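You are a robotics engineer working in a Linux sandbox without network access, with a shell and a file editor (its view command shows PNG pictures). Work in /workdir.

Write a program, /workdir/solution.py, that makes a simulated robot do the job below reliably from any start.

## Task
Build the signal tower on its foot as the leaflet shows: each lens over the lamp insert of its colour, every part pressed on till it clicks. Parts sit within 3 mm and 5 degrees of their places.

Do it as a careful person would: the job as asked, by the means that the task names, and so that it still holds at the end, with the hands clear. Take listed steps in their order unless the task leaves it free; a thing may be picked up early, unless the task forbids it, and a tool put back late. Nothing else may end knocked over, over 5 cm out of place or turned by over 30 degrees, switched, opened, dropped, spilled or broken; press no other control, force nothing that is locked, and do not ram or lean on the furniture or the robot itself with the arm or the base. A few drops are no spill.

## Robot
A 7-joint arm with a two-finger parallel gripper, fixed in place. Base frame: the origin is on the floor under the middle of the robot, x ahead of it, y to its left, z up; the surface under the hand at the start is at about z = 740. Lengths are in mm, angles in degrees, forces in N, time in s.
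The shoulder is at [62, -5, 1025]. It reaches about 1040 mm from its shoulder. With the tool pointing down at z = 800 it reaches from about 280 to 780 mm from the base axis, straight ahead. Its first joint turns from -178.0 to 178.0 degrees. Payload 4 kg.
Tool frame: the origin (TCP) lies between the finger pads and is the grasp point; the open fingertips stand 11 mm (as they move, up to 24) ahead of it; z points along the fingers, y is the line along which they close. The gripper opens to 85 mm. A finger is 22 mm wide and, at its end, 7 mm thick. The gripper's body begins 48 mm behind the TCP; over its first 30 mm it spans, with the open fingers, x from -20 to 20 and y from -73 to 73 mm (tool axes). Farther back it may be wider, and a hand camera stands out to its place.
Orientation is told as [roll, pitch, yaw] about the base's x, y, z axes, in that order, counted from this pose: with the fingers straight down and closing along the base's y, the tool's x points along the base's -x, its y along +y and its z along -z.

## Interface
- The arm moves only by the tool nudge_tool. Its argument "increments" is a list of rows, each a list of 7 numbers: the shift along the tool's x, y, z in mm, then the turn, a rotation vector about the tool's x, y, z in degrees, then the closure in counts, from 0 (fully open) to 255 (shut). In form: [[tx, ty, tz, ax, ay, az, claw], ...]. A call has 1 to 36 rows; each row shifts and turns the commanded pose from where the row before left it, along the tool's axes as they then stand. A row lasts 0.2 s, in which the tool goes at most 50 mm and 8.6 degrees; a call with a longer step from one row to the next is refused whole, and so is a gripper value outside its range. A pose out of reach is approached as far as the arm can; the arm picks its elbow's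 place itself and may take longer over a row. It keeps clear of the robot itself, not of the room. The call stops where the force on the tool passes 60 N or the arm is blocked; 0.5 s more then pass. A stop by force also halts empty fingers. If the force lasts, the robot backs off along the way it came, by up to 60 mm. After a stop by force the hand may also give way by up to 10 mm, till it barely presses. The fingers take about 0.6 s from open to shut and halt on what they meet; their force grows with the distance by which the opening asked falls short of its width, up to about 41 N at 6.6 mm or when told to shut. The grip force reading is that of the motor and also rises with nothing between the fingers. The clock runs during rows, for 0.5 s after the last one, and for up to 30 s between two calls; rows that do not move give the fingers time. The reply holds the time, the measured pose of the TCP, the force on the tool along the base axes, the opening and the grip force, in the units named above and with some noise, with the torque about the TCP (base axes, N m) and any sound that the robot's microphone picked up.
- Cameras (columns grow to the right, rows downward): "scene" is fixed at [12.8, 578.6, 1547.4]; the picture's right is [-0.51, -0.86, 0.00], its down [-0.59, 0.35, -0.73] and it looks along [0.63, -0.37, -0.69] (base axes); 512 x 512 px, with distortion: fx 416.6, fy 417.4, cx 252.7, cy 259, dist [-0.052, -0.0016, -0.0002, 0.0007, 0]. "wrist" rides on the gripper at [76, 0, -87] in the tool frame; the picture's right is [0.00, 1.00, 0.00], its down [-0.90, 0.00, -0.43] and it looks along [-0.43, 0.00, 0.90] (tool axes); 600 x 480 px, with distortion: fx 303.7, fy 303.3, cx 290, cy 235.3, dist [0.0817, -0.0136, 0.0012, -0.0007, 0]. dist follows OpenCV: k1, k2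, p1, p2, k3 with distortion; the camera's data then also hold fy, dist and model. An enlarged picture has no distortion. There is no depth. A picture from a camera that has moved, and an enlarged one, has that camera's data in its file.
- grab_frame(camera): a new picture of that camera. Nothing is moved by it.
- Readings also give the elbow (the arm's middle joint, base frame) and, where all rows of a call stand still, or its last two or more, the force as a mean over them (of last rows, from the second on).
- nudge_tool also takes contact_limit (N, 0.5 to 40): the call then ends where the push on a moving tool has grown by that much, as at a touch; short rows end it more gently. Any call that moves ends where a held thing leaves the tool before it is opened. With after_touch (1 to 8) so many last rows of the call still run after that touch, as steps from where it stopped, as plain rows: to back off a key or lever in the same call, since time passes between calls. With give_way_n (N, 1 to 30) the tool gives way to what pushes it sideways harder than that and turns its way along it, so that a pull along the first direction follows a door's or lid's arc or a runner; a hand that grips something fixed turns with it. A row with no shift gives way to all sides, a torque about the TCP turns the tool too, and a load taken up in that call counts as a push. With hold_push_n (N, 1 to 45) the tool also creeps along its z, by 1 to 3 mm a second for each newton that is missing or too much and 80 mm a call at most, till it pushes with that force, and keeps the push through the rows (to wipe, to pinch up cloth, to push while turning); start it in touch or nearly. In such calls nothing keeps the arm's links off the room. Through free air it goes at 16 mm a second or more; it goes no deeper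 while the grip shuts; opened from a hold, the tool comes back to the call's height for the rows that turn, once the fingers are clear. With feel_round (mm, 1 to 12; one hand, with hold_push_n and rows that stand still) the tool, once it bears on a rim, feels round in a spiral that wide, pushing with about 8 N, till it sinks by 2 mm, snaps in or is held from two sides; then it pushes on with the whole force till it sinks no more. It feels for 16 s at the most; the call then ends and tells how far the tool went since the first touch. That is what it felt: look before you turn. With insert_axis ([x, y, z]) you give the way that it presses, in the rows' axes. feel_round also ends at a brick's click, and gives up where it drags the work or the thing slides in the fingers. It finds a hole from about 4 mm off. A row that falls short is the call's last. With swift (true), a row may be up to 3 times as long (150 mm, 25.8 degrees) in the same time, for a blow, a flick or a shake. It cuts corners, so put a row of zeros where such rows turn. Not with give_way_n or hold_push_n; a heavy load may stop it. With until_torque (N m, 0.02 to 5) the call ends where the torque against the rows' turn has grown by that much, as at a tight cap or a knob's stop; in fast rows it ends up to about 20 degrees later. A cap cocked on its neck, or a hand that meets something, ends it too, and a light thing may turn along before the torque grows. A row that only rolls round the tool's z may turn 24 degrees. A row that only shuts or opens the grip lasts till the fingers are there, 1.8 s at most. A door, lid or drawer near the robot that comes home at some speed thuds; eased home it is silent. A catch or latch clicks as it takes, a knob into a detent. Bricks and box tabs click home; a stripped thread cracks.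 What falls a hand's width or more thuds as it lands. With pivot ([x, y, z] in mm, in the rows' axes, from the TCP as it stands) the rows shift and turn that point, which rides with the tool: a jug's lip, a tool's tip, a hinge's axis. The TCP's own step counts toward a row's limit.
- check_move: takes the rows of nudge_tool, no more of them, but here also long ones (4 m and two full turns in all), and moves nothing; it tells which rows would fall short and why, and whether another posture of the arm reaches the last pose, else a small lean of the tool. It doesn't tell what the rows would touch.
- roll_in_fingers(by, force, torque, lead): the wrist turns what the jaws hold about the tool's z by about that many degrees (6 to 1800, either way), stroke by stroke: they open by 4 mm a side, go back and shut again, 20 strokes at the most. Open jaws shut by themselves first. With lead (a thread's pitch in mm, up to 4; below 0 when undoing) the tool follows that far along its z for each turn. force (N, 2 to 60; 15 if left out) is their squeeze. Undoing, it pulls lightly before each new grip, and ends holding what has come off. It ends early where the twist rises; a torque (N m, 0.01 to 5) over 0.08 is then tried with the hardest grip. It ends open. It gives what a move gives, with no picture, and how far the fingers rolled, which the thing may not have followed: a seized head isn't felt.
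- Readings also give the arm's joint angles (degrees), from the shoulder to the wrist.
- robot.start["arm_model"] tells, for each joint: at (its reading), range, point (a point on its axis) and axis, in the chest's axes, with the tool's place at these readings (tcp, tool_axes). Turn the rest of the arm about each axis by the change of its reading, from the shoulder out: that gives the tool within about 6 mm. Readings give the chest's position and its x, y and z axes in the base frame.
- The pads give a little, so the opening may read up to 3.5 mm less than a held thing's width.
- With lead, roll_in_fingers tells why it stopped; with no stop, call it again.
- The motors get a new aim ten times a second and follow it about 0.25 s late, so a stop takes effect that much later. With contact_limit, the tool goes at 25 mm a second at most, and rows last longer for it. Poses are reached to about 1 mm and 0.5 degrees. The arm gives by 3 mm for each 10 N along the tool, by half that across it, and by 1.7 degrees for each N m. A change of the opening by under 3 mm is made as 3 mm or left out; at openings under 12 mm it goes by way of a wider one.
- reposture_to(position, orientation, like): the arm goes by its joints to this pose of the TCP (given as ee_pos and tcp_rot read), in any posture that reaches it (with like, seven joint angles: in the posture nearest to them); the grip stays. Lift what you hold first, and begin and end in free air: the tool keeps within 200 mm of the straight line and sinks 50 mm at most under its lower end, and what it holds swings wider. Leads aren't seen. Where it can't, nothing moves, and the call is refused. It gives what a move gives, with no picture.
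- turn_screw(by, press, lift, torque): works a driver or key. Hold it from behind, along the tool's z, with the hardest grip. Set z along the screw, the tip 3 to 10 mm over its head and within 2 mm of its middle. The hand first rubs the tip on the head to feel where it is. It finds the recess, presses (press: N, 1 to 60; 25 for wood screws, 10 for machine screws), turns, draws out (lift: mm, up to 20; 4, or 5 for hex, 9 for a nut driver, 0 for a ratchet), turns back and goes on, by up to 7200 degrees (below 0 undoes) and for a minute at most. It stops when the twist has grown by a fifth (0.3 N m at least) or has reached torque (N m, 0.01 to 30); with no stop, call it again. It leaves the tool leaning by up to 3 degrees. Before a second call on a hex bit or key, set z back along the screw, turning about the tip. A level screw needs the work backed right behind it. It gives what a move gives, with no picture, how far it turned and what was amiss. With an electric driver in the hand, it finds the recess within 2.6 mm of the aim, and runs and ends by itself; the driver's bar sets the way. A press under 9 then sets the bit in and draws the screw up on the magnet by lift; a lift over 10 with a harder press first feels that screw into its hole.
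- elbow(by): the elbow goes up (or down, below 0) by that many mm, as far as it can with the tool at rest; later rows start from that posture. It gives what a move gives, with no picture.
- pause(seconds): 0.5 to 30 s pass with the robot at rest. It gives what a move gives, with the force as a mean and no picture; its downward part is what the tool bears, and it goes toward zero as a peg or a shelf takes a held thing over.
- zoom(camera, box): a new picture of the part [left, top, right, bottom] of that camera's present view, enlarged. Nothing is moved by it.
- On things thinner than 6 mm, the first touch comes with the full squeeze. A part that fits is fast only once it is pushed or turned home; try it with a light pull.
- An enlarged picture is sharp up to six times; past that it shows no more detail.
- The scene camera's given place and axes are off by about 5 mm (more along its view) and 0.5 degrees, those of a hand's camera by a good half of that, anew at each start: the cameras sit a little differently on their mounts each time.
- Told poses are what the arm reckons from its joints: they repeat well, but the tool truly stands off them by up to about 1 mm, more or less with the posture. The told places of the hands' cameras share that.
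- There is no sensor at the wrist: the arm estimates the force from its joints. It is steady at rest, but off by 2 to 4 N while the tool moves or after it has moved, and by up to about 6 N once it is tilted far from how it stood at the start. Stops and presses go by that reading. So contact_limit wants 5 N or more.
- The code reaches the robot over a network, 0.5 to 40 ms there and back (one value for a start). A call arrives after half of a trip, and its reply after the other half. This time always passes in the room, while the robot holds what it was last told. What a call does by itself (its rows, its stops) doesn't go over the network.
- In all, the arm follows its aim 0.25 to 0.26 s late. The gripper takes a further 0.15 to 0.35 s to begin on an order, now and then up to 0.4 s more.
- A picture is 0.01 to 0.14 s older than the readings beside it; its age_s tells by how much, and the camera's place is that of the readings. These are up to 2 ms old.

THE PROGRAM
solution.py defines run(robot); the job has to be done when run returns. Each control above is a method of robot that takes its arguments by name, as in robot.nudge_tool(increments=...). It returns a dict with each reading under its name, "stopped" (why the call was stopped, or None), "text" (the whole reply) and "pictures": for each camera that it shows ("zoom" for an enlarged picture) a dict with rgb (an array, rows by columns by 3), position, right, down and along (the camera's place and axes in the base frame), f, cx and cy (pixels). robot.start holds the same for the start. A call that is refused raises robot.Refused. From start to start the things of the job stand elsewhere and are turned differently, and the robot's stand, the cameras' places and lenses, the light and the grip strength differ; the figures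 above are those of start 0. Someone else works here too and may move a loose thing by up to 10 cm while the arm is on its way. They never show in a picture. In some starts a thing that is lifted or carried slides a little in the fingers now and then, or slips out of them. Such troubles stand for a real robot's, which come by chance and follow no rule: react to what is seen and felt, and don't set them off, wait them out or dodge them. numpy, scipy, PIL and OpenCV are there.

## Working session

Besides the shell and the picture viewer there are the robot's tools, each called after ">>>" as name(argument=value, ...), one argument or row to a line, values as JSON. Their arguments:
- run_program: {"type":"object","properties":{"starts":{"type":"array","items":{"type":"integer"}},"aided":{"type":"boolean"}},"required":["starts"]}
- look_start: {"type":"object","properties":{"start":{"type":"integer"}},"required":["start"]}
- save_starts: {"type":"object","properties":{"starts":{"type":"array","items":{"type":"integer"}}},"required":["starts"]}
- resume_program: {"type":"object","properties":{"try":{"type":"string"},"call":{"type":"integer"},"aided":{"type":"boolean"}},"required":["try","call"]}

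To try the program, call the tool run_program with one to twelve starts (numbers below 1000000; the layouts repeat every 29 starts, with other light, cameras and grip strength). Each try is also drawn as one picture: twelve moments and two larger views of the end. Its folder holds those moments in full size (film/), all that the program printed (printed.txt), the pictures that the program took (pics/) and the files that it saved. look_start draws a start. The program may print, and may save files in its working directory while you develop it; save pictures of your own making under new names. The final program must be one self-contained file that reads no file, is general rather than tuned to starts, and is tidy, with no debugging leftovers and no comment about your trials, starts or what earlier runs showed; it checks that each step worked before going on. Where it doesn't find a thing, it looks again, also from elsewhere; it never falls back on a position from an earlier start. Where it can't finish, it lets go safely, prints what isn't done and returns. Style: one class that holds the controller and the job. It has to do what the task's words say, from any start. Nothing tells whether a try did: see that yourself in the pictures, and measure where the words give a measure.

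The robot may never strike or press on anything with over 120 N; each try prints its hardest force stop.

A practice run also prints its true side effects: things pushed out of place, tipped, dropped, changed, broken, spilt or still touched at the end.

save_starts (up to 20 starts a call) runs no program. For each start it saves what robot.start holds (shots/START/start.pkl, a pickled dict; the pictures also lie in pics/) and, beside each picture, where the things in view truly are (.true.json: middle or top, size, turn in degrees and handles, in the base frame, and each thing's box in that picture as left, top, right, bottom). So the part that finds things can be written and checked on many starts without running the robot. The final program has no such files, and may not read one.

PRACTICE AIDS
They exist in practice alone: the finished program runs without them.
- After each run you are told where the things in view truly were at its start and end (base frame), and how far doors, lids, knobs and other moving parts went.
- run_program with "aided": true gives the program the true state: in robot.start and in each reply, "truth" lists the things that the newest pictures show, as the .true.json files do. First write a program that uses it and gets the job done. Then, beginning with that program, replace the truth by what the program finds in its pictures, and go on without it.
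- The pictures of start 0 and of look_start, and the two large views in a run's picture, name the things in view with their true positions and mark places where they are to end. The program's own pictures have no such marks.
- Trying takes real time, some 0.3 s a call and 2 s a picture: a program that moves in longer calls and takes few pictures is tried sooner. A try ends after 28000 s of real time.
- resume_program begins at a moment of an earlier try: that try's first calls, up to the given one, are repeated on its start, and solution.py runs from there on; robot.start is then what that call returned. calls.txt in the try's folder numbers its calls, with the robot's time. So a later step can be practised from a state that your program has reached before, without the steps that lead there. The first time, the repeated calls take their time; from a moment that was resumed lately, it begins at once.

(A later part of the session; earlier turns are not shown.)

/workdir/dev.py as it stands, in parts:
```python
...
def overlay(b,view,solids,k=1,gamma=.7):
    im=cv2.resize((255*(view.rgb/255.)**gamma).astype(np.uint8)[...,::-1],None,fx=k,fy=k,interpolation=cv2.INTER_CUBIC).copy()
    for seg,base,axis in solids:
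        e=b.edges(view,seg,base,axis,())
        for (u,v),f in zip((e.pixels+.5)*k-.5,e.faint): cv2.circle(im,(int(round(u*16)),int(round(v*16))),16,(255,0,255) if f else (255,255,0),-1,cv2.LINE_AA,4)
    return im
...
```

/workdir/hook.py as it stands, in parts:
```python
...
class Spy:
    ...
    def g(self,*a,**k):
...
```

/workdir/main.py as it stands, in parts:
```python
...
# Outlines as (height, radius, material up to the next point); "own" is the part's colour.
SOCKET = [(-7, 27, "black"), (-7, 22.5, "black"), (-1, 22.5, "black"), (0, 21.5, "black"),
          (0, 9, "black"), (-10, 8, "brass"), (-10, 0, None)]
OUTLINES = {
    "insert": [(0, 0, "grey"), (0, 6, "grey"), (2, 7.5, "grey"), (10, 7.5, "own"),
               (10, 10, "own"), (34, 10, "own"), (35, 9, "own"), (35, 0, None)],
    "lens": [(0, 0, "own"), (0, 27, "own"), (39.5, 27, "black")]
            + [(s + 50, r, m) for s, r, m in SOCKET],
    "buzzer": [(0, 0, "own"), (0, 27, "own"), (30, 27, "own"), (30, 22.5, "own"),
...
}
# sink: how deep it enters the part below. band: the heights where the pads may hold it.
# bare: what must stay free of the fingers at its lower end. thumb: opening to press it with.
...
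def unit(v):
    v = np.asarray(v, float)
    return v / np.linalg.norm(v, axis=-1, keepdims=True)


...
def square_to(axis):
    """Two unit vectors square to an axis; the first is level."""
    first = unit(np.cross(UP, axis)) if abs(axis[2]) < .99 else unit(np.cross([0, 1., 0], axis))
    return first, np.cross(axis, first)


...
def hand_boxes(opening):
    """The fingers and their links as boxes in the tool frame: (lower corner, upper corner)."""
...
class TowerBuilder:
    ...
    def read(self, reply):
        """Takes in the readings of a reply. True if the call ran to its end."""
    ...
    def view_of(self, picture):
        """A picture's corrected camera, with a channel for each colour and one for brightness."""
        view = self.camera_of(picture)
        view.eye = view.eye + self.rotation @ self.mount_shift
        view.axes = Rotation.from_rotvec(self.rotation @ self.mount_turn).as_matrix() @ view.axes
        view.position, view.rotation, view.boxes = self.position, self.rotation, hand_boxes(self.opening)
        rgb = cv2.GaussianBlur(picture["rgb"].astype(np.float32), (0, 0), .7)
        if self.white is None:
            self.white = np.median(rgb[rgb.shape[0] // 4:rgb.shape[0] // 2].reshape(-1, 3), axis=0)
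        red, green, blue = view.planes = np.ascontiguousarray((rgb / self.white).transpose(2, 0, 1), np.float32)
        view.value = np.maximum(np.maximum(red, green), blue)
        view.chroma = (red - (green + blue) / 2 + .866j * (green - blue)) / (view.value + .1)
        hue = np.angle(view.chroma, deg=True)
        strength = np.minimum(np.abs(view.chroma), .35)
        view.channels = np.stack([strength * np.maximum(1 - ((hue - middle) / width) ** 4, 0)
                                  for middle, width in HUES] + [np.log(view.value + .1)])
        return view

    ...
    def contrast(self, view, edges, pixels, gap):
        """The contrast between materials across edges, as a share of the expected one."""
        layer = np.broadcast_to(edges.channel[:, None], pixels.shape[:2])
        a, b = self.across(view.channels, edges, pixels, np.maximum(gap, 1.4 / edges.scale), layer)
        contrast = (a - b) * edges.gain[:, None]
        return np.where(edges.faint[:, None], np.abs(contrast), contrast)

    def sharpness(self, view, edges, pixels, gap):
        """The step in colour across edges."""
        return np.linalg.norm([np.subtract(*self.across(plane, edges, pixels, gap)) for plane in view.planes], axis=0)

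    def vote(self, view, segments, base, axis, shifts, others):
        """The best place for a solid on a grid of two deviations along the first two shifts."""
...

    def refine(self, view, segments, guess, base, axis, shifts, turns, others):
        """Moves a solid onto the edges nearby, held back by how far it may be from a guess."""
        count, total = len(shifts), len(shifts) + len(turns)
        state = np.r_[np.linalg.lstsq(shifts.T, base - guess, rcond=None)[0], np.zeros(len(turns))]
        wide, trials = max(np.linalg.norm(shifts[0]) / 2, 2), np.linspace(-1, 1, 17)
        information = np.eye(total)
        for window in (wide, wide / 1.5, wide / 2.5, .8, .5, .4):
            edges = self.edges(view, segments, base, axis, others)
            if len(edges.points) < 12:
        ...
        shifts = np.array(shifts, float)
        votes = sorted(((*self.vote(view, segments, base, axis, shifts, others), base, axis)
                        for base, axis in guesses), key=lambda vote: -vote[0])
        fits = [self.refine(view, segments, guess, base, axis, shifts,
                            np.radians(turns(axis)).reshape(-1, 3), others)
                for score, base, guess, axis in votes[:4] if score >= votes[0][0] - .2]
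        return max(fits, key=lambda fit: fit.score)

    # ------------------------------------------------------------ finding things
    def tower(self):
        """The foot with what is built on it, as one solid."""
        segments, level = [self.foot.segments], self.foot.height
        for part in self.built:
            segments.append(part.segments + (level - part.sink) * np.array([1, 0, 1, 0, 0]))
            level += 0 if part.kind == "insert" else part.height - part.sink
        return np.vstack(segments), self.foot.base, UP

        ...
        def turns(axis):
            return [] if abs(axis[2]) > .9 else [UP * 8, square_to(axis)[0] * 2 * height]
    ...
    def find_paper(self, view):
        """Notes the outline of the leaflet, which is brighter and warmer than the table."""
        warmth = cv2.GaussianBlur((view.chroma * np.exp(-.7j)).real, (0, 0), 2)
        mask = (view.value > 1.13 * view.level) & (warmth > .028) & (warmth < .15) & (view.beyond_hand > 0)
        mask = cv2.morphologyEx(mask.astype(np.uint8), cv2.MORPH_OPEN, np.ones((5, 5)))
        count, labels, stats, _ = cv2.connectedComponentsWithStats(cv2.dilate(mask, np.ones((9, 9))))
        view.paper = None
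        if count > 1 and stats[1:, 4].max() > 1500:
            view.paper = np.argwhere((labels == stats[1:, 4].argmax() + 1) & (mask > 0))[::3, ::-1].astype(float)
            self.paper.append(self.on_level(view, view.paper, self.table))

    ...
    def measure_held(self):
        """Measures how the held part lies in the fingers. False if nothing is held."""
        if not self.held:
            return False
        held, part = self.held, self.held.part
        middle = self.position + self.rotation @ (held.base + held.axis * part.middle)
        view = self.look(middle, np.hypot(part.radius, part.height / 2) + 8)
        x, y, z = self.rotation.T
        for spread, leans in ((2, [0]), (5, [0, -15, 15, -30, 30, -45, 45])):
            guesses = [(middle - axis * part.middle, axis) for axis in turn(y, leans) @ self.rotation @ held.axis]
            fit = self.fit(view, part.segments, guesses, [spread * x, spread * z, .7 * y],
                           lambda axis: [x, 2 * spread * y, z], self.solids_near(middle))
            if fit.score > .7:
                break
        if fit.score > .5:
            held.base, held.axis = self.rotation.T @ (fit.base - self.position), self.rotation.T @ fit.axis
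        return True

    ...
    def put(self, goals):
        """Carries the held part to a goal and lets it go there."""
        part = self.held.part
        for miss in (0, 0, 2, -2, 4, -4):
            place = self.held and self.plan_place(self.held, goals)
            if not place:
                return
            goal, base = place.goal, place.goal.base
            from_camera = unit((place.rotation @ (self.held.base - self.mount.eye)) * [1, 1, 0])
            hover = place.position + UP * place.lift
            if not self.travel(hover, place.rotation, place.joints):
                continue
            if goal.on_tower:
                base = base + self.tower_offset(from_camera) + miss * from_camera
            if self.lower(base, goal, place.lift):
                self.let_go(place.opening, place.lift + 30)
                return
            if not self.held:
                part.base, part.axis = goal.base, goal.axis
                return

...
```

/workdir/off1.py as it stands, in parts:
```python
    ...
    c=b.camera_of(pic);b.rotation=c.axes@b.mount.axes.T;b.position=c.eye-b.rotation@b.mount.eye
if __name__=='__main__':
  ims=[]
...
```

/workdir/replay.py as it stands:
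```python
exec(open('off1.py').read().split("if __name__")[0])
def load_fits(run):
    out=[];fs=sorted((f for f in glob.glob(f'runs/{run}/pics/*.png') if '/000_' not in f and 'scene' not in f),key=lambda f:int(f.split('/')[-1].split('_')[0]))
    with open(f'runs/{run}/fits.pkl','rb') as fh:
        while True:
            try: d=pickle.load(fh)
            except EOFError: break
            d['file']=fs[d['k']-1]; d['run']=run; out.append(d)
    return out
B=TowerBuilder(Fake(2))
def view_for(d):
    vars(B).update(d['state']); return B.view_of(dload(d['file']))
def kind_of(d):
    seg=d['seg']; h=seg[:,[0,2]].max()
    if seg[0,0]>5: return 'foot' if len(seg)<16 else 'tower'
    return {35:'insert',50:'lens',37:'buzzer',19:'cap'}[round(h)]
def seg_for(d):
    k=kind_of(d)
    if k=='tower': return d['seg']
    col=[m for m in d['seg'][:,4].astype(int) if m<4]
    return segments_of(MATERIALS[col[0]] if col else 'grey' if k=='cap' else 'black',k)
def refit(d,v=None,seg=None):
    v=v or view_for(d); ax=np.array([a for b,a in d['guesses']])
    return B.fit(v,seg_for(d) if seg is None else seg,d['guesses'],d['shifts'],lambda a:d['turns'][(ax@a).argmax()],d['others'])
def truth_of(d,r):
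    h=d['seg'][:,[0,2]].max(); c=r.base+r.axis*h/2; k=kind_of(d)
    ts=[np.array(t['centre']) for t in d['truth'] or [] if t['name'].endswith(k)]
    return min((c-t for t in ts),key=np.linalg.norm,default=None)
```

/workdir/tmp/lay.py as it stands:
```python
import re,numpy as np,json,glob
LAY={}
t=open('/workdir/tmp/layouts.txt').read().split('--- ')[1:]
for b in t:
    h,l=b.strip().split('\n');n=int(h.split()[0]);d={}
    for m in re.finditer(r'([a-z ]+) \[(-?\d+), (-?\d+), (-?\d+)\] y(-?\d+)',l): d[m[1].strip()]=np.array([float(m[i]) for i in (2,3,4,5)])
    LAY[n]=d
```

View /workdir/tmp/m1.png

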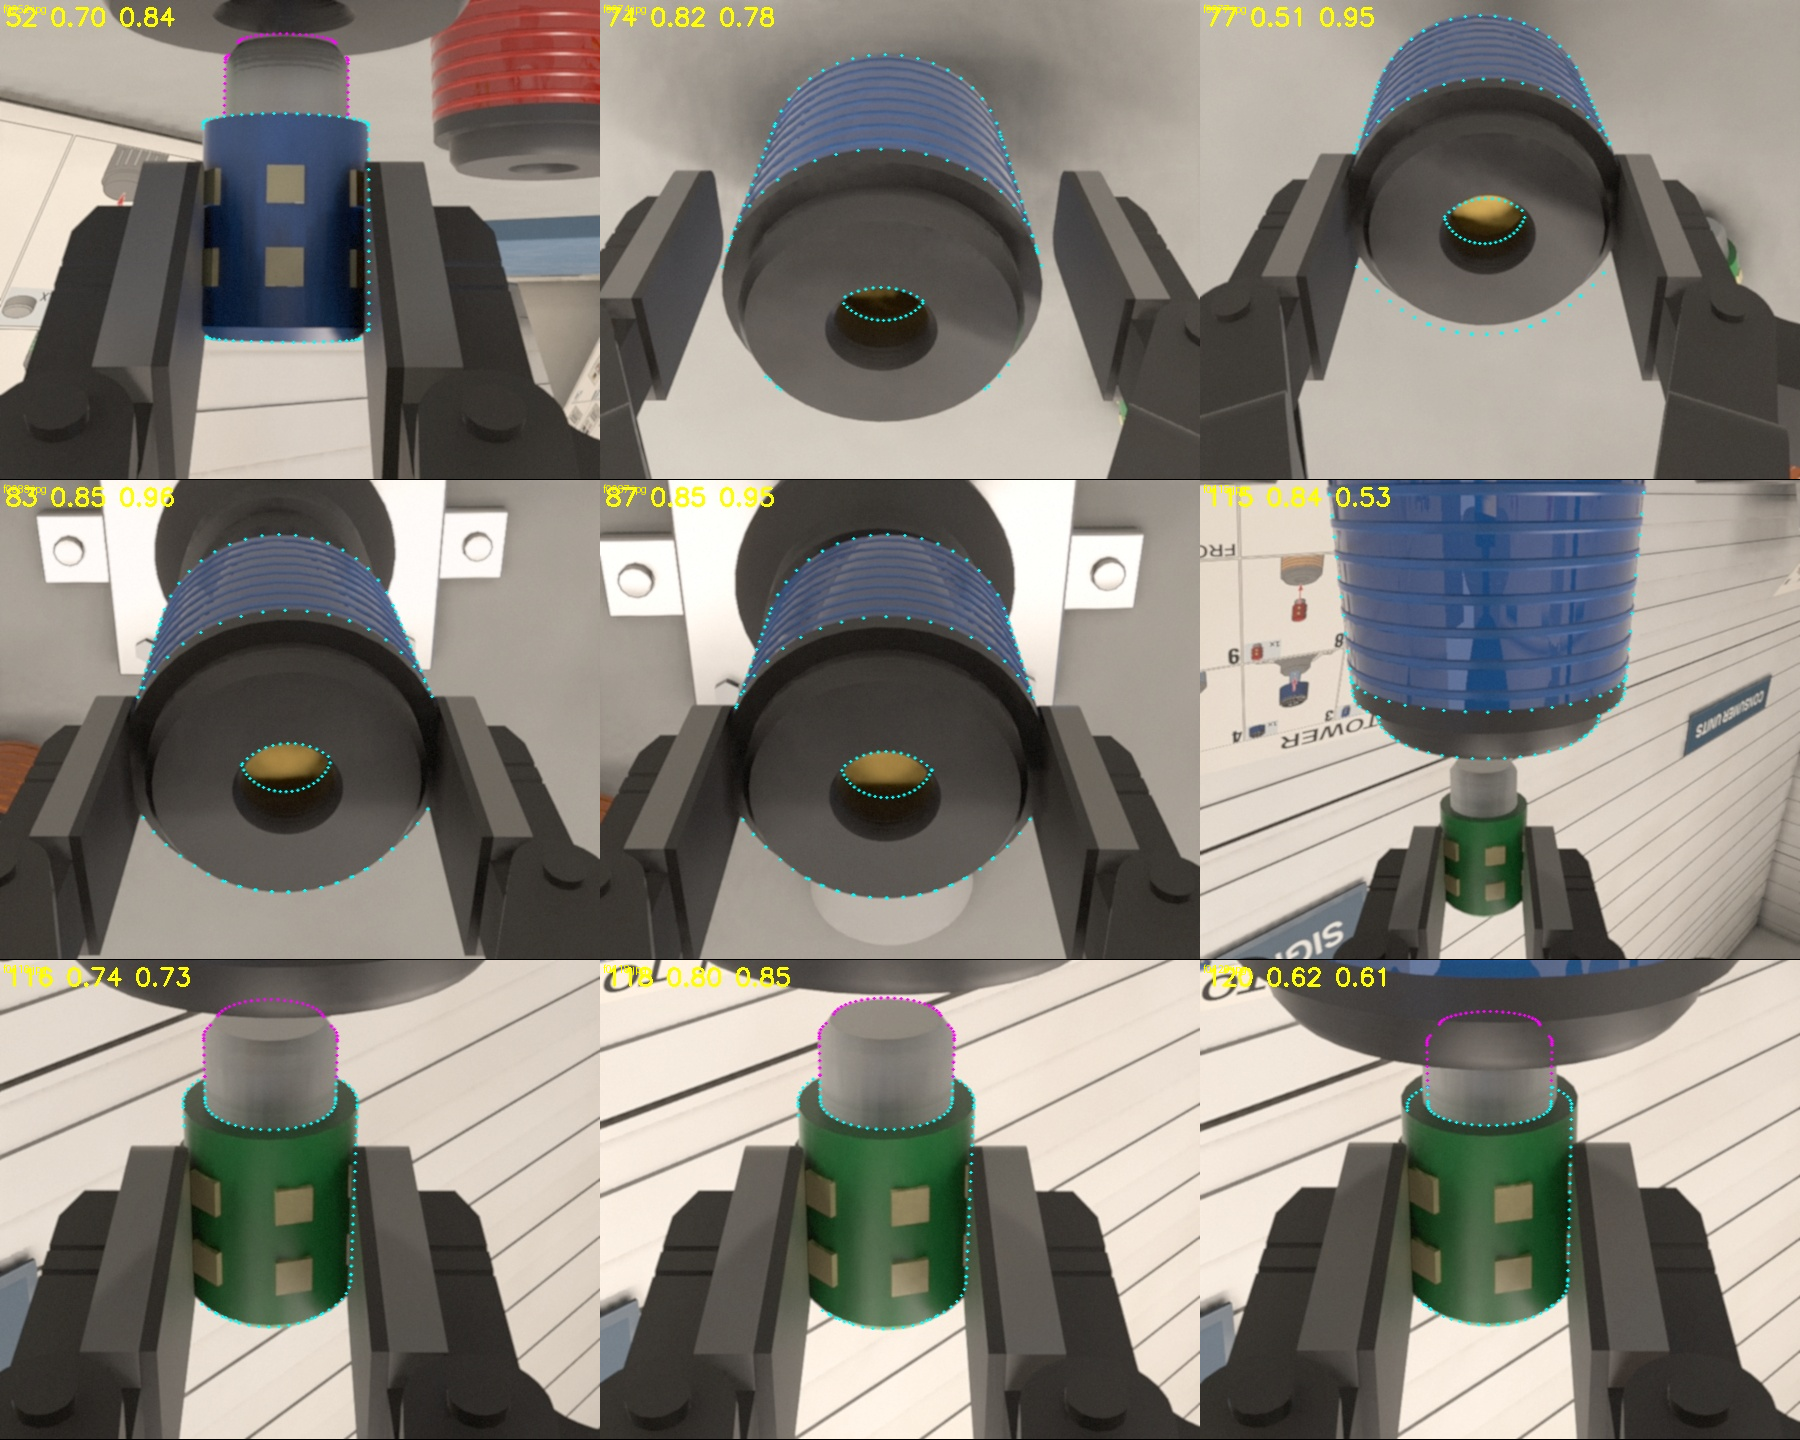

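```bash
cd /workdir && python - <<'EOF'
s=open('main.py').read()
old=s[s.index("    def refine("):s.index("    # ------------------------------------------------------------ finding things")]
new='''    def refine(self, view, segments, guess, base, axis, shifts, turns, others, windows):
        """Moves a solid onto the edges within ever narrower windows, held back towards a guess."""
        count, total = len(shifts), len(shifts) + len(turns)
        state = np.r_[np.linalg.lstsq(shifts.T, base - guess, rcond=None)[0], np.zeros(len(turns))]
        trials, information = np.linspace(-1, 1, 17), np.eye(total)
        for window in windows:
            edges = self.edges(view, segments, base, axis, others)
            if len(edges.points) < 12:
                return Record(base=base, axis=axis, score=0, seen=0)
            reach = np.maximum(window, 2.2 / edges.scale)
            offsets = reach[:, None] * trials
            pixels = edges.pixels[:, None] + offsets[..., None] * edges.step[:, None]
            response = (self.sharpness(view, edges, pixels, reach / 8)
                        * np.clip(2 * self.contrast(view, edges, pixels, max(window / 3, .6)), 0, 1))
            strength = response.max(1)
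            peak = np.maximum(response - .6 * strength[:, None], 0) ** 2 * (1.1 - trials ** 2)
            miss = (peak * offsets).sum(1) / (peak.sum(1) + 1e-12)
            pivot = edges.points.mean(0)
            jacobian = np.c_[edges.normals @ shifts.T, np.cross(edges.points - pivot, edges.normals) @ turns.T]
            trust = np.minimum(strength / .08, 1) ** 2 * np.where(edges.faint, .4, 1) * 3 / reach ** 2
            change = np.zeros(total)
            for _ in range(4):
                weight = trust / (1 + ((miss - jacobian @ change) * 3 / reach) ** 2)
                information = jacobian.T @ (weight[:, None] * jacobian) + np.eye(total)
                change = np.linalg.solve(information, jacobian.T @ (weight * miss) - state)
            state = state + change
            rotation = Rotation.from_rotvec(change[count:] @ turns).as_matrix()
            base, axis = pivot + rotation @ (base - pivot) + change[:count] @ shifts, rotation @ axis
        edges = self.edges(view, segments, base, axis, others)
        support = np.clip(self.contrast(view, edges, edges.pixels[:, None], .5), 0, 1)
        sharp = np.minimum(self.sharpness(view, edges, edges.pixels[:, None], .15) / .1, support)
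        return Record(base=base, axis=axis, score=(support + sharp).sum() / max(2 * len(support), 50),
                      seen=edges.seen, covariance=shifts.T @ np.linalg.inv(information)[:count, :count] @ shifts)

    def fit(self, view, segments, guesses, shifts, turns=lambda axis: [], others=()):
        """The pose that suits a view best.

        guesses are (base, axis) pairs; shifts, and turns(axis) in degrees, are
        the ways in which the truth may differ from them, one deviation long.
        """
        shifts = np.array(shifts, float)
        wide = max(np.linalg.norm(shifts[0]) / 2, 2) * np.array([1, .7, .45])
        votes = sorted(((*self.vote(view, segments, base, axis, shifts, others), base, axis)
                        for base, axis in guesses), key=lambda vote: -vote[0])
        starts = [(guess, base, axis, wide) for score, base, guess, axis in votes[:4] if score >= votes[0][0] - .2]
        if len(guesses) <= 2:
            starts += [(guesses[0][0], *guesses[0], windows) for windows in (wide, [])]
        fits = [self.refine(view, segments, guess, base, axis, shifts, np.radians(turns(axis)).reshape(-1, 3),
                            others, [*windows, .7, .5, .35, .3]) for guess, base, axis, windows in starts]
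        return max(fits, key=lambda fit: fit.score)

'''
s=s.replace(old,new)
s=s.replace("view.position, view.rotation, view.boxes = self.position, self.rotation, hand_boxes(self.opening)",
"view.position, view.rotation, view.boxes = self.position, self.rotation, hand_boxes(self.opening)\n        view.boxes[0, 0, 1] += 1.5\n        view.boxes[4, 1, 1] -= 1.5")
s=s.replace('''        x, y, z = self.rotation.T
        for spread''','''        x, y, z = self.rotation.T
        sight = unit(np.cross(y, np.cross(middle - view.eye, y)))
        for spread''')
s=s.replace("[spread * x, spread * z, .7 * y],","[spread * np.cross(sight, y), y, spread * sight],")
s=s.replace("mask = (view.value > 1.13 * view.level) & (warmth > .028) & (warmth < .15)","mask = (view.value > 1.18 * view.level) & (warmth > .012) & (warmth < .15)")
open('main.py','w').write(s)
EOF
cat > tmp/t_refit.py <<'EOF'
exec(open('replay.py').read())
F=load_fits(sys.argv[1])
for d in F:
    if d['tag'] in sys.argv[2].split(','):
        v=view_for(d)
        if d['tag']=='measure_held':
            y=v.rotation[:,1];sight=unit(np.cross(y,np.cross(d['guesses'][0][0]+d['guesses'][0][1]*22-v.eye,y)));sp=2 if len(d['guesses'])==1 else 5
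            d['shifts']=[sp*np.cross(sight,y),y,sp*sight]
        r=refit(d,v);o=d['result']
        print(d['n'],d['tag'][:7],kind_of(d),len(d['guesses']),f'{o.score:.2f}',truth_of(d,o),f'-> {r.score:.2f}',truth_of(d,r),'tool',v.rotation.T@(r.base-v.position),(lambda a:np.degrees([np.arctan2(a[0],-a[2]),a[1]]))(v.rotation.T@r.axis))
EOF
python tmp/t_refit.py 021_start2 measure_held
```

```text
44 measure insert 1 0.84 [-0.7  0.1  1. ] -> 0.78 [-0.7  0.   1. ] tool [17.4 -0.  36.5] [-50.4  -0.3]
48 measure insert 1 0.83 [-0.  -0.8  1.8] -> 0.79 [-0.1 -0.6  1.8] tool [16.2 -0.8 36.2] [-50.3   0.1]
50 measure insert 1 0.83 [ 0.8 -1.1  2.2] -> 0.78 [ 0.7 -1.   2.2] tool [16.5 -0.7 35.9] [-50.3  -0.2]
52 measure insert 1 0.70 [ 0.1 -0.9  1.1] -> 0.64 [-0.  -1.   1.5] tool [16.5 -0.5 35.7] [-50.3  -0.5]
77 measure lens 1 0.18 [ 0.2 -0.7 23.7] -> 0.17 [ 0.3 -0.7 23.7] tool [ 0.2 -0.1 31.2] [0.2 0.5]
77 measure lens 7 0.51 [ 0.5 -0.3  4.6] -> 0.54 [ 0.3 -0.5  3.8] tool [-0.7 -1.2 51. ] [2.5 2.2]
83 measure lens 1 0.85 [-0.3 -0.1  0.9] -> 0.81 [-0.2 -0.2  1.2] tool [-0.1 -1.7 53.2] [1.4 3. ]
85 measure lens 1 0.85 [-0.6 -1.   1.3] -> 0.80 [-0.6 -1.   1.3] tool [-0.3 -1.5 53.9] [1.2 2.8]
87 measure lens 1 0.85 [-0.2 -0.8  0.9] -> 0.79 [-0.2 -0.8  0.9] tool [ 0.6  0.4 55.3] [-0.5  0.2]
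112 measure insert 1 0.89 [-0.1 -2.3 -0.6] -> 0.81 [-0.2 -2.3 -0.6] tool [24.1  0.6 23. ] [-90.  -0.]
116 measure insert 1 0.74 [ 0.6 -0.3  2.2] -> 0.71 [ 0.5 -0.3  2.2] tool [23.4 -1.  25. ] [-87.7  -0.3]
118 measure insert 1 0.80 [ 1.  -0.5  2.1] -> 0.79 [ 1.  -0.3  2.1] tool [22.9 -1.3 25.1] [-87.5  -0.5]
120 measure insert 1 0.60 [ 0.9 -0.6  1.6] -> 0.57 [ 0.9 -0.5  1.6] tool [23.  -0.7 25.4] [-87.4  -0.8]
120 measure insert 7 0.62 [5.7 4.3 6.4] -> 0.57 [ 1.  -0.5  1.7] tool [23.  -0.7 25.5] [-87.4  -0.8]
126 measure insert 1 0.92 [-0.7 -1.4 -0.9] -> 0.83 [-0.7 -1.3 -0.9] tool [23.6  0.7 25.6] [-87.4  -0.1]
128 measure insert 1 0.92 [-0.7 -0.8 -0.3] -> 0.83 [-0.8 -0.7 -0.3] tool [23.8  0.5 25.4] [-87.6   0. ]
130 measure insert 1 0.79 [-0.5 -0.9 -0.6] -> 0.70 [-0.6 -0.8 -0.7] tool [23.6  0.5 25.3] [-87.5  -0.1]
146 measure insert 1 0.89 [ 0.1 -0.3 -0.1] -> 0.72 [-0.  -0.1 -0. ] tool [12.8  0.2 40.4] [-39.8  -0.8]
150 measure insert 1 0.65 [ 0.  -2.3  1.5] -> 0.60 [ 0.1 -1.7  1.6] tool [11.7 -0.3 40.8] [-39.9   1.4]
150 measure insert 7 0.66 [ 0.1 -2.5  1.4] -> 0.60 [ 0.1 -1.8  1.6] tool [11.7 -0.3 40.9] [-39.8   1.4]
152 measure insert 1 0.66 [ 1.  -2.6  0.8] -> 0.59 [ 1.2 -2.6  0.8] tool [11.2 -0.4 41.7] [-39.1   1. ]
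152 measure insert 7 0.71 [ 2.  -4.6  0.2] -> 0.61 [ 1.9 -3.8  0.4] tool [ 9.8 -0.3 43.3] [-37.    0.7]
154 measure insert 1 0.78 [-0.1 -1.8  1.1] -> 0.67 [ 0.1 -1.7  1.1] tool [11.8 -0.3 41.3] [-39.6  -0.1]
179 measure lens 1 0.76 [-0.1 -1.1  3.8] -> 0.72 [-0.1 -1.   3.9] tool [-3.8  0.4 29.9] [10.6 -0. ]
185 measure lens 1 0.69 [-0.5 -0.8  3.1] -> 0.66 [-0.5 -0.8  3.1] tool [-3.9  0.1 30.8] [10.  -0.2]
185 measure lens 7 0.69 [-0.5 -0.8  3. ] -> 0.66 [-0.5 -0.8  3. ] tool [-3.9  0.1 30.9] [ 9.9 -0.2]
187 measure lens 1 0.71 [ 0.1 -0.9  3.3] -> 0.68 [ 0.1 -0.9  3.3] tool [-3.6  0.5 30.6] [10.  -0.2]
189 measure lens 1 0.69 [-0.5 -0.8  2.8] -> 0.66 [-0.5 -0.8  2.8] tool [-3.5  0.5 31. ] [ 9.8 -0.1]
189 measure lens 7 0.69 [-0.5 -0.8  2.8] -> 0.66 [-0.5 -0.8  2.8] tool [-3.6  0.5 31. ] [ 9.8 -0.1]
213 measure insert 1 0.83 [ 0.5 -0.3  0.3] -> 0.73 [ 0.5 -0.3  0.4] tool [12.9 -1.1 40.1] [-40.5   0.7]
217 measure insert 1 0.78 [0.3 0.2 1.9] -> 0.70 [0.1 0.1 1.9] tool [11.9 -0.8 40.2] [-37.3   1.4]
219 measure insert 1 0.74 [0.1 0.6 1.6] -> 0.67 [-0.1  0.6  1.6] tool [12.2 -0.5 40.5] [-36.7   1.4]
221 measure insert 1 0.75 [ 0.6 -0.3  1. ] -> 0.67 [ 0.5 -0.3  1. ] tool [12.2 -0.8 40.4] [-36.7   1.3]
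247 measure lens 1 0.76 [ 0.3 -1.   2.6] -> 0.75 [ 0.3 -0.9  2.7] tool [ 0.3  0.4 31. ] [ 0.4 -0.2]
254 measure lens 1 0.75 [ 0.3 -0.8  2.1] -> 0.73 [ 0.3 -0.8  2.2] tool [ 0.7  0.4 31.3] [ 0.1 -0.2]
256 measure lens 1 0.76 [ 0.2 -0.9  1.4] -> 0.75 [ 0.2 -0.9  1.4] tool [ 0.5  0.4 31.4] [ 0.1 -0.2]
258 measure lens 1 0.66 [-0.1 -1.   1.6] -> 0.64 [-0.1 -1.   1.6] tool [ 0.8  0.4 31.3] [ 0.1 -0.1]
258 measure lens 7 0.66 [-0.1 -1.   1.6] -> 0.64 [-0.1 -1.   1.7] tool [ 0.8  0.4 31.3] [ 0.1 -0.1]
281 measure insert 1 0.91 [-0.3 -0.6  0.1] -> 0.83 [-0.3 -0.6 -0.1] tool [17.6 -0.1 38.6] [-50.4  -0.2]
287 measure insert 1 0.86 [ 1.  -0.4  0.8] -> 0.79 [1.5 0.2 0.7] tool [15.9 -0.9 38.1] [-49.4  -0.8]
289 measure insert 1 0.87 [ 0.8 -0.2  0.7] -> 0.78 [ 0.9 -0.1  0.7] tool [16.3 -0.5 37.9] [-50.3  -1.2]
291 measure insert 1 0.70 [ 0.7 -1.   1.4] -> 0.65 [ 0.8 -0.8  1.4] tool [16.3 -0.6 37.6] [-50.4  -1.3]
316 measure lens 1 0.78 [-0.4 -0.5  1.6] -> 0.76 [-0.4 -0.5  1.6] tool [-0.2  0.2 32.1] [0.6 0.2]
323 measure lens 1 0.77 [-0.3 -0.4  1.4] -> 0.76 [-0.3 -0.4  1.5] tool [ 0.2 -0.  32.3] [0.2 0.2]
325 measure lens 1 0.78 [-0.4 -0.5  1.7] -> 0.78 [-0.4 -0.5  1.8] tool [ 0.4  0.2 31.9] [0.4 0.2]
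327 measure lens 1 0.74 [-0.5 -0.2  1.1] -> 0.74 [-0.4 -0.2  1.2] tool [ 0.4 -0.  32.2] [0.3 0.2]
351 measure buzzer 1 0.98 [-0.5  0.1  1.2] -> 0.90 [-0.5  0.1  1.2] tool [-0.1 -0.1 24.1] [ 0.5 -0.1]
357 measure buzzer 1 1.00 [-1.1 -0.5  1.2] -> 0.87 [-1.1 -0.5  1.2] tool [-0.3  0.2 24.2] [ 0.5 -0.2]
359 measure buzzer 1 0.97 [-0.3 -0.7  1.1] -> 0.88 [-0.3 -0.7  1.1] tool [-0.3  0.3 24.3] [ 0.6 -0.3]
361 measure buzzer 1 0.96 [-0.3 -0.4  1. ] -> 0.87 [-0.3 -0.5  1. ] tool [-0.6  0.6 24.3] [ 0.5 -0.3]
```

```bash
cd /workdir && cat > tmp/t_model.py <<'EOF'
exec(open('replay.py').read())
np.set_printoptions(precision=2)
def misses(v,seg,r,others,window):
    e=B.edges(v,seg,r.base,r.axis,others); trials=np.linspace(-1,1,33)
    reach=np.maximum(window,2.2/e.scale); off=reach[:,None]*trials; px=e.pixels[:,None]+off[...,None]*e.step[:,None]
    resp=B.sharpness(v,e,px,reach/16)*np.clip(2*B.contrast(v,e,px,.6),0,1); st=resp.max(1)
    pk=np.maximum(resp-.7*st[:,None],0)**2
    return e,(pk*off).sum(1)/(pk.sum(1)+1e-12),np.minimum(st/.08,1)**2
def solve(kind,runs,free,iters=(1.5,1,.7,.5,.4),minscore=.6):
    F=[d for run in runs for d in load_fits(run) if kind_of(d)==kind and d['result'].score>minscore and d['tag']!='press']
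    F=list({(d['run'],d['n']):d for d in F}.values())[:40]
    V=[view_for(d) for d in F]; R=[d['result'] for d in F]
    for w in iters:
        O=np.array([p[:2] for p in OUTLINES[kind]],float); n=len(O); H=np.zeros((2*n,2*n)); g=np.zeros(2*n); keep=[]
        for d,v,r in zip(F,V,R):
            e,m,t=misses(v,seg_for(d),r,d['others'],w)
            s=(e.points-r.base)@r.axis; rad=e.points-r.base-s[:,None]*r.axis; rho=np.linalg.norm(rad,axis=1); rad/=rho[:,None]
            J=np.zeros((len(s),n,2)); P=np.c_[s,rho]
            for i in range(len(s)):
                dd=O[1:]-O[:-1]; u=np.clip(((P[i]-O[:-1])*dd).sum(1)/(dd**2).sum(1),0,1); k=np.linalg.norm(O[:-1]+u[:,None]*dd-P[i],axis=1).argmin()
                dirs=np.array([e.normals[i]@r.axis,e.normals[i]@rad[i]]); J[i,k]+=(1-u[k])*dirs; J[i,k+1]+=u[k]*dirs
            J=J.reshape(len(s),-1); piv=e.points.mean(0); uv=np.array(square_to(r.axis))
            K=np.c_[e.normals,np.cross(e.points-piv,e.normals)@uv.T]; wt=t/(1+(m*2/w)**2)/.3**2
            tilt=(.05 if abs(r.axis[2])>.999 and d['tag']!='measure_held' else 5)
            A=K.T@(wt[:,None]*K)+np.diag([.02,.02,.02]+[1/np.radians(tilt)**2]*2); Bm=K.T@(wt[:,None]*J); Ai=np.linalg.inv(A)
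            H+=J.T@(wt[:,None]*J)-Bm.T@Ai@Bm; g+=J.T@(wt*m)-Bm.T@Ai@(K.T@(wt*m)); keep.append((Ai,Bm,K.T@(wt*m),piv,uv,np.sqrt((wt*m*m).sum()/wt.sum())))
        M=np.zeros((2*n,len(free)))
        for j,grp in enumerate(free):
            for i,c in grp: M[2*i+c,j]=1
        C=np.linalg.inv(M.T@H@M+np.eye(len(free))); x=M@C@M.T@g
        OUTLINES[kind]=[(s+x[2*i],r+x[2*i+1],m) for i,(s,r,m) in enumerate(OUTLINES[kind])]
        for r,(Ai,Bm,b,piv,uv,_) in zip(R,keep):
            c=Ai@(b-Bm@x); rot=Rotation.from_rotvec(c[3:]@uv).as_matrix(); r.base=piv+rot@(r.base-piv)+c[:3]; r.axis=rot@r.axis
    print(kind,len(F),'rms',np.mean([k[-1] for k in keep]).round(3),[(round(float(s),2),round(float(r),2)) for s,r,m in OUTLINES[kind]],np.sqrt(np.diag(C)))
    return F,V,R
if __name__=='__main__':
    runs=['021_start2']
    solve('insert',runs,[[(1,1)],[(2,0)],[(2,1),(3,1)],[(3,0),(4,0)],[(5,0)],[(6,1)],[(4,1),(5,1)]])
    F,V,R=solve('lens',runs,[[(1,1)],[(2,0)],[(2,1)],[(4,1),(5,1)],[(5,0)],[(6,1)],[(7,1)],[(8,1)],[(8,0),(9,0)]])
    solve('buzzer',runs,[[(1,1)],[(2,0),(3,0)],[(3,1),(4,1)],[(5,1)]])
EOF
python tmp/t_model.py; python - <<'EOF'
import cv2,numpy as np
exec(open('/workdir/replay.py').read().replace("open('off1.py')","open('/workdir/off1.py')"))
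F=load_fits('021_start2');g=lambda n:[d for d in F if d['n']==n][0]
print([(d['n'],d['tag']) for d in F if d['tag'] in('tower_offset','press')])
ims=[(255*(cv2.imread(g(n)['file'])/255.)**.55).astype(np.uint8)[:479,:600] for n in (47,115,351)]
cv2.imwrite('tmp/m1.png',np.hstack(ims))
EOF
```

```text
insert 40 rms 0.097 [(0.0, 0.0), (0.0, 6.24), (1.75, 7.52), (9.83, 7.52), (9.83, 9.9), (33.61, 9.9), (35.0, 8.62), (35.0, 0.0)] [0.05 0.05 0.01 0.03 0.05 0.05 0.01]
lens 27 rms 0.097 [(0.0, 0.0), (0.0, 27.4), (39.84, 27.41), (43.0, 27.0), (43.0, 21.82), (49.86, 21.82), (50.0, 21.63), (50.0, 8.66), (40.07, 7.57), (40.07, 0.0)] [0.04 0.09 0.03 0.3  0.35 0.05 0.05 0.09 0.27]
buzzer 7 rms 0.069 [(0.0, 0.0), (0.0, 26.98), (29.77, 27.0), (29.77, 22.37), (36.0, 22.37), (37.0, 21.55), (37.0, 0.0)] [0.11 0.25 0.18 0.18]
[(47, 'tower_offset'), (59, 'press'), (81, 'tower_offset'), (93, 'press'), (115, 'tower_offset'), (149, 'tower_offset'), (161, 'press'), (183, 'tower_offset'), (194, 'press'), (216, 'tower_offset'), (227, 'press'), (252, 'tower_offset'), (263, 'press'), (286, 'tower_offset'), (298, 'press'), (321, 'tower_offset'), (333, 'press'), (355, 'tower_offset'), (367, 'press')]
```

View /workdir/tmp/m1.png

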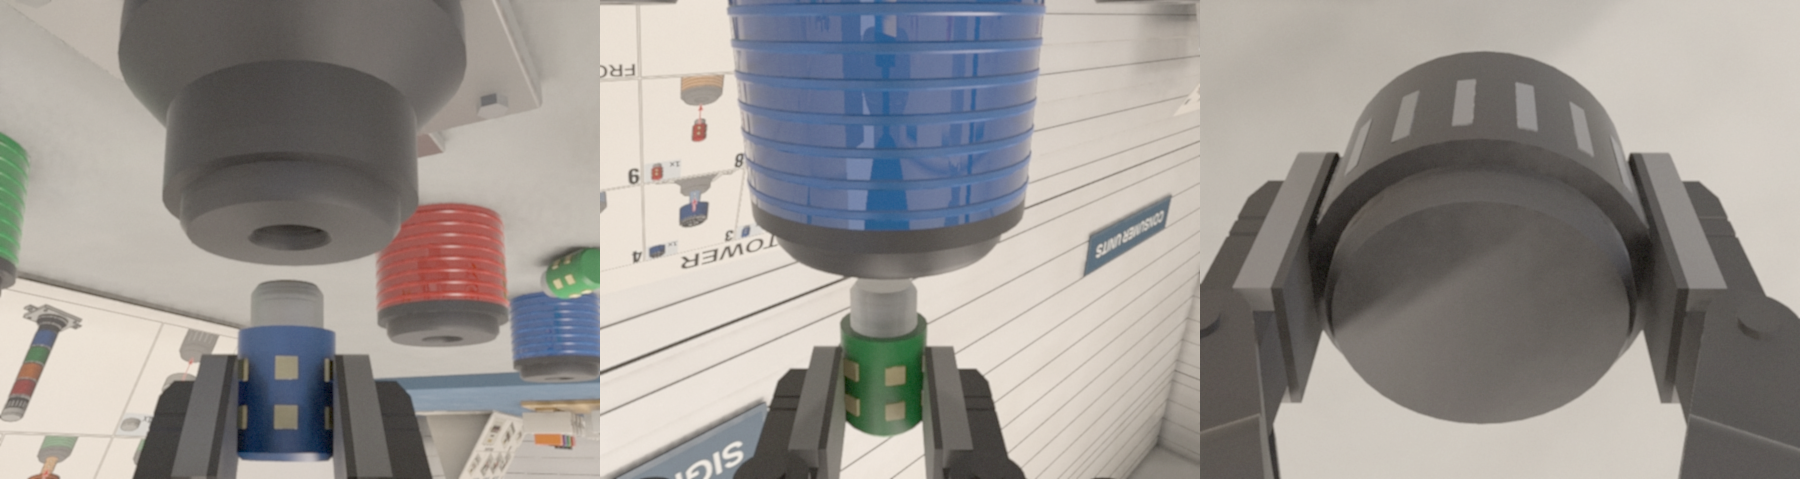

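```bash
cd /workdir && python - <<'EOF'
s=open('main.py').read()
old=s[s.index("SOCKET = ["):s.index("# sink: how deep")]
new='''SOCKET = [(-7, 27, "black"), (-7, 22.5, "black"), (-1.5, 22.5, "black"), (0, 21.4, "black"),
          (0, 8.7, "black"), (-10, 7.6, "brass"), (-10, 0, None)]
OUTLINES = {
    "insert": [(0, 0, "grey"), (0, 6.2, "grey"), (1.8, 7.5, "grey"), (9.9, 7.5, "own"),
               (9.9, 9.9, "own"), (33.6, 9.9, "own"), (35, 8.6, "own"), (35, 0, None)],
    "lens": [(0, 0, "own"), (0, 27.4, "own"), (39.9, 27.4, "black")]
            + [(s + 50, r, m) for s, r, m in SOCKET],
    "buzzer": [(0, 0, "own"), (0, 27, "own"), (30, 27, "own"), (30, 22.5, "own"),
               (35.5, 22.5, "own"), (37, 21.4, "own"), (37, 0, None)],
    "cap": [(0, 0, "own"), (0, 27, "own"), (14, 27, "own"), (17.5, 17, "own"), (19, 0, None)],
    "foot": [(8, 38, "black"), (16, 38, "black"), (29, 29, "black"), (29, 27, "black")]
            + [(s + 53, r, m) for s, r, m in SOCKET],
}
'''
s=s.replace(old,new)
open('main.py','w').write(s)
EOF
cat > tmp/t_m2.py <<'EOF'
exec(open('tmp/t_model.py').read().split("if __name__")[0])
F,V,R=solve('foot',['021_start2'],[[(0,0)],[(0,1),(1,1)],[(1,0)],[(2,0),(3,0)],[(2,1)],[(9,0),(10,0)]],iters=(2,2,1.5,1,.7,.5,.4))
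for d,r in zip(F,R): print(d['n'],r.base)
ims=[overlay(B,v,[(seg_for(d),r.base,r.axis)]) for d,v,r in zip(F,V,R)]
cv2.imwrite('tmp/m1.png',np.hstack([ims[0],ims[2],ims[-1]]))
EOF
python tmp/t_m2.py
```

```text
foot 7 rms 0.107 [(7.17, 38.06), (15.37, 38.06), (27.45, 27.06), (27.45, 27.0), (46.0, 27.0), (46.0, 22.5), (51.5, 22.5), (53.0, 21.4), (53.0, 8.7), (44.76, 7.6), (44.76, 0.0)] [0.46 0.07 0.2  0.8  0.75 0.21]
8 [592.65 -49.57 738.84]
10 [593.04 -50.31 738.54]
12 [589.04 -48.4  738.68]
14 [590.47 -48.67 738.91]
17 [588.15 -51.02 738.57]
19 [587.88 -52.15 738.78]
47 [590.57 -50.77 741.51]
```

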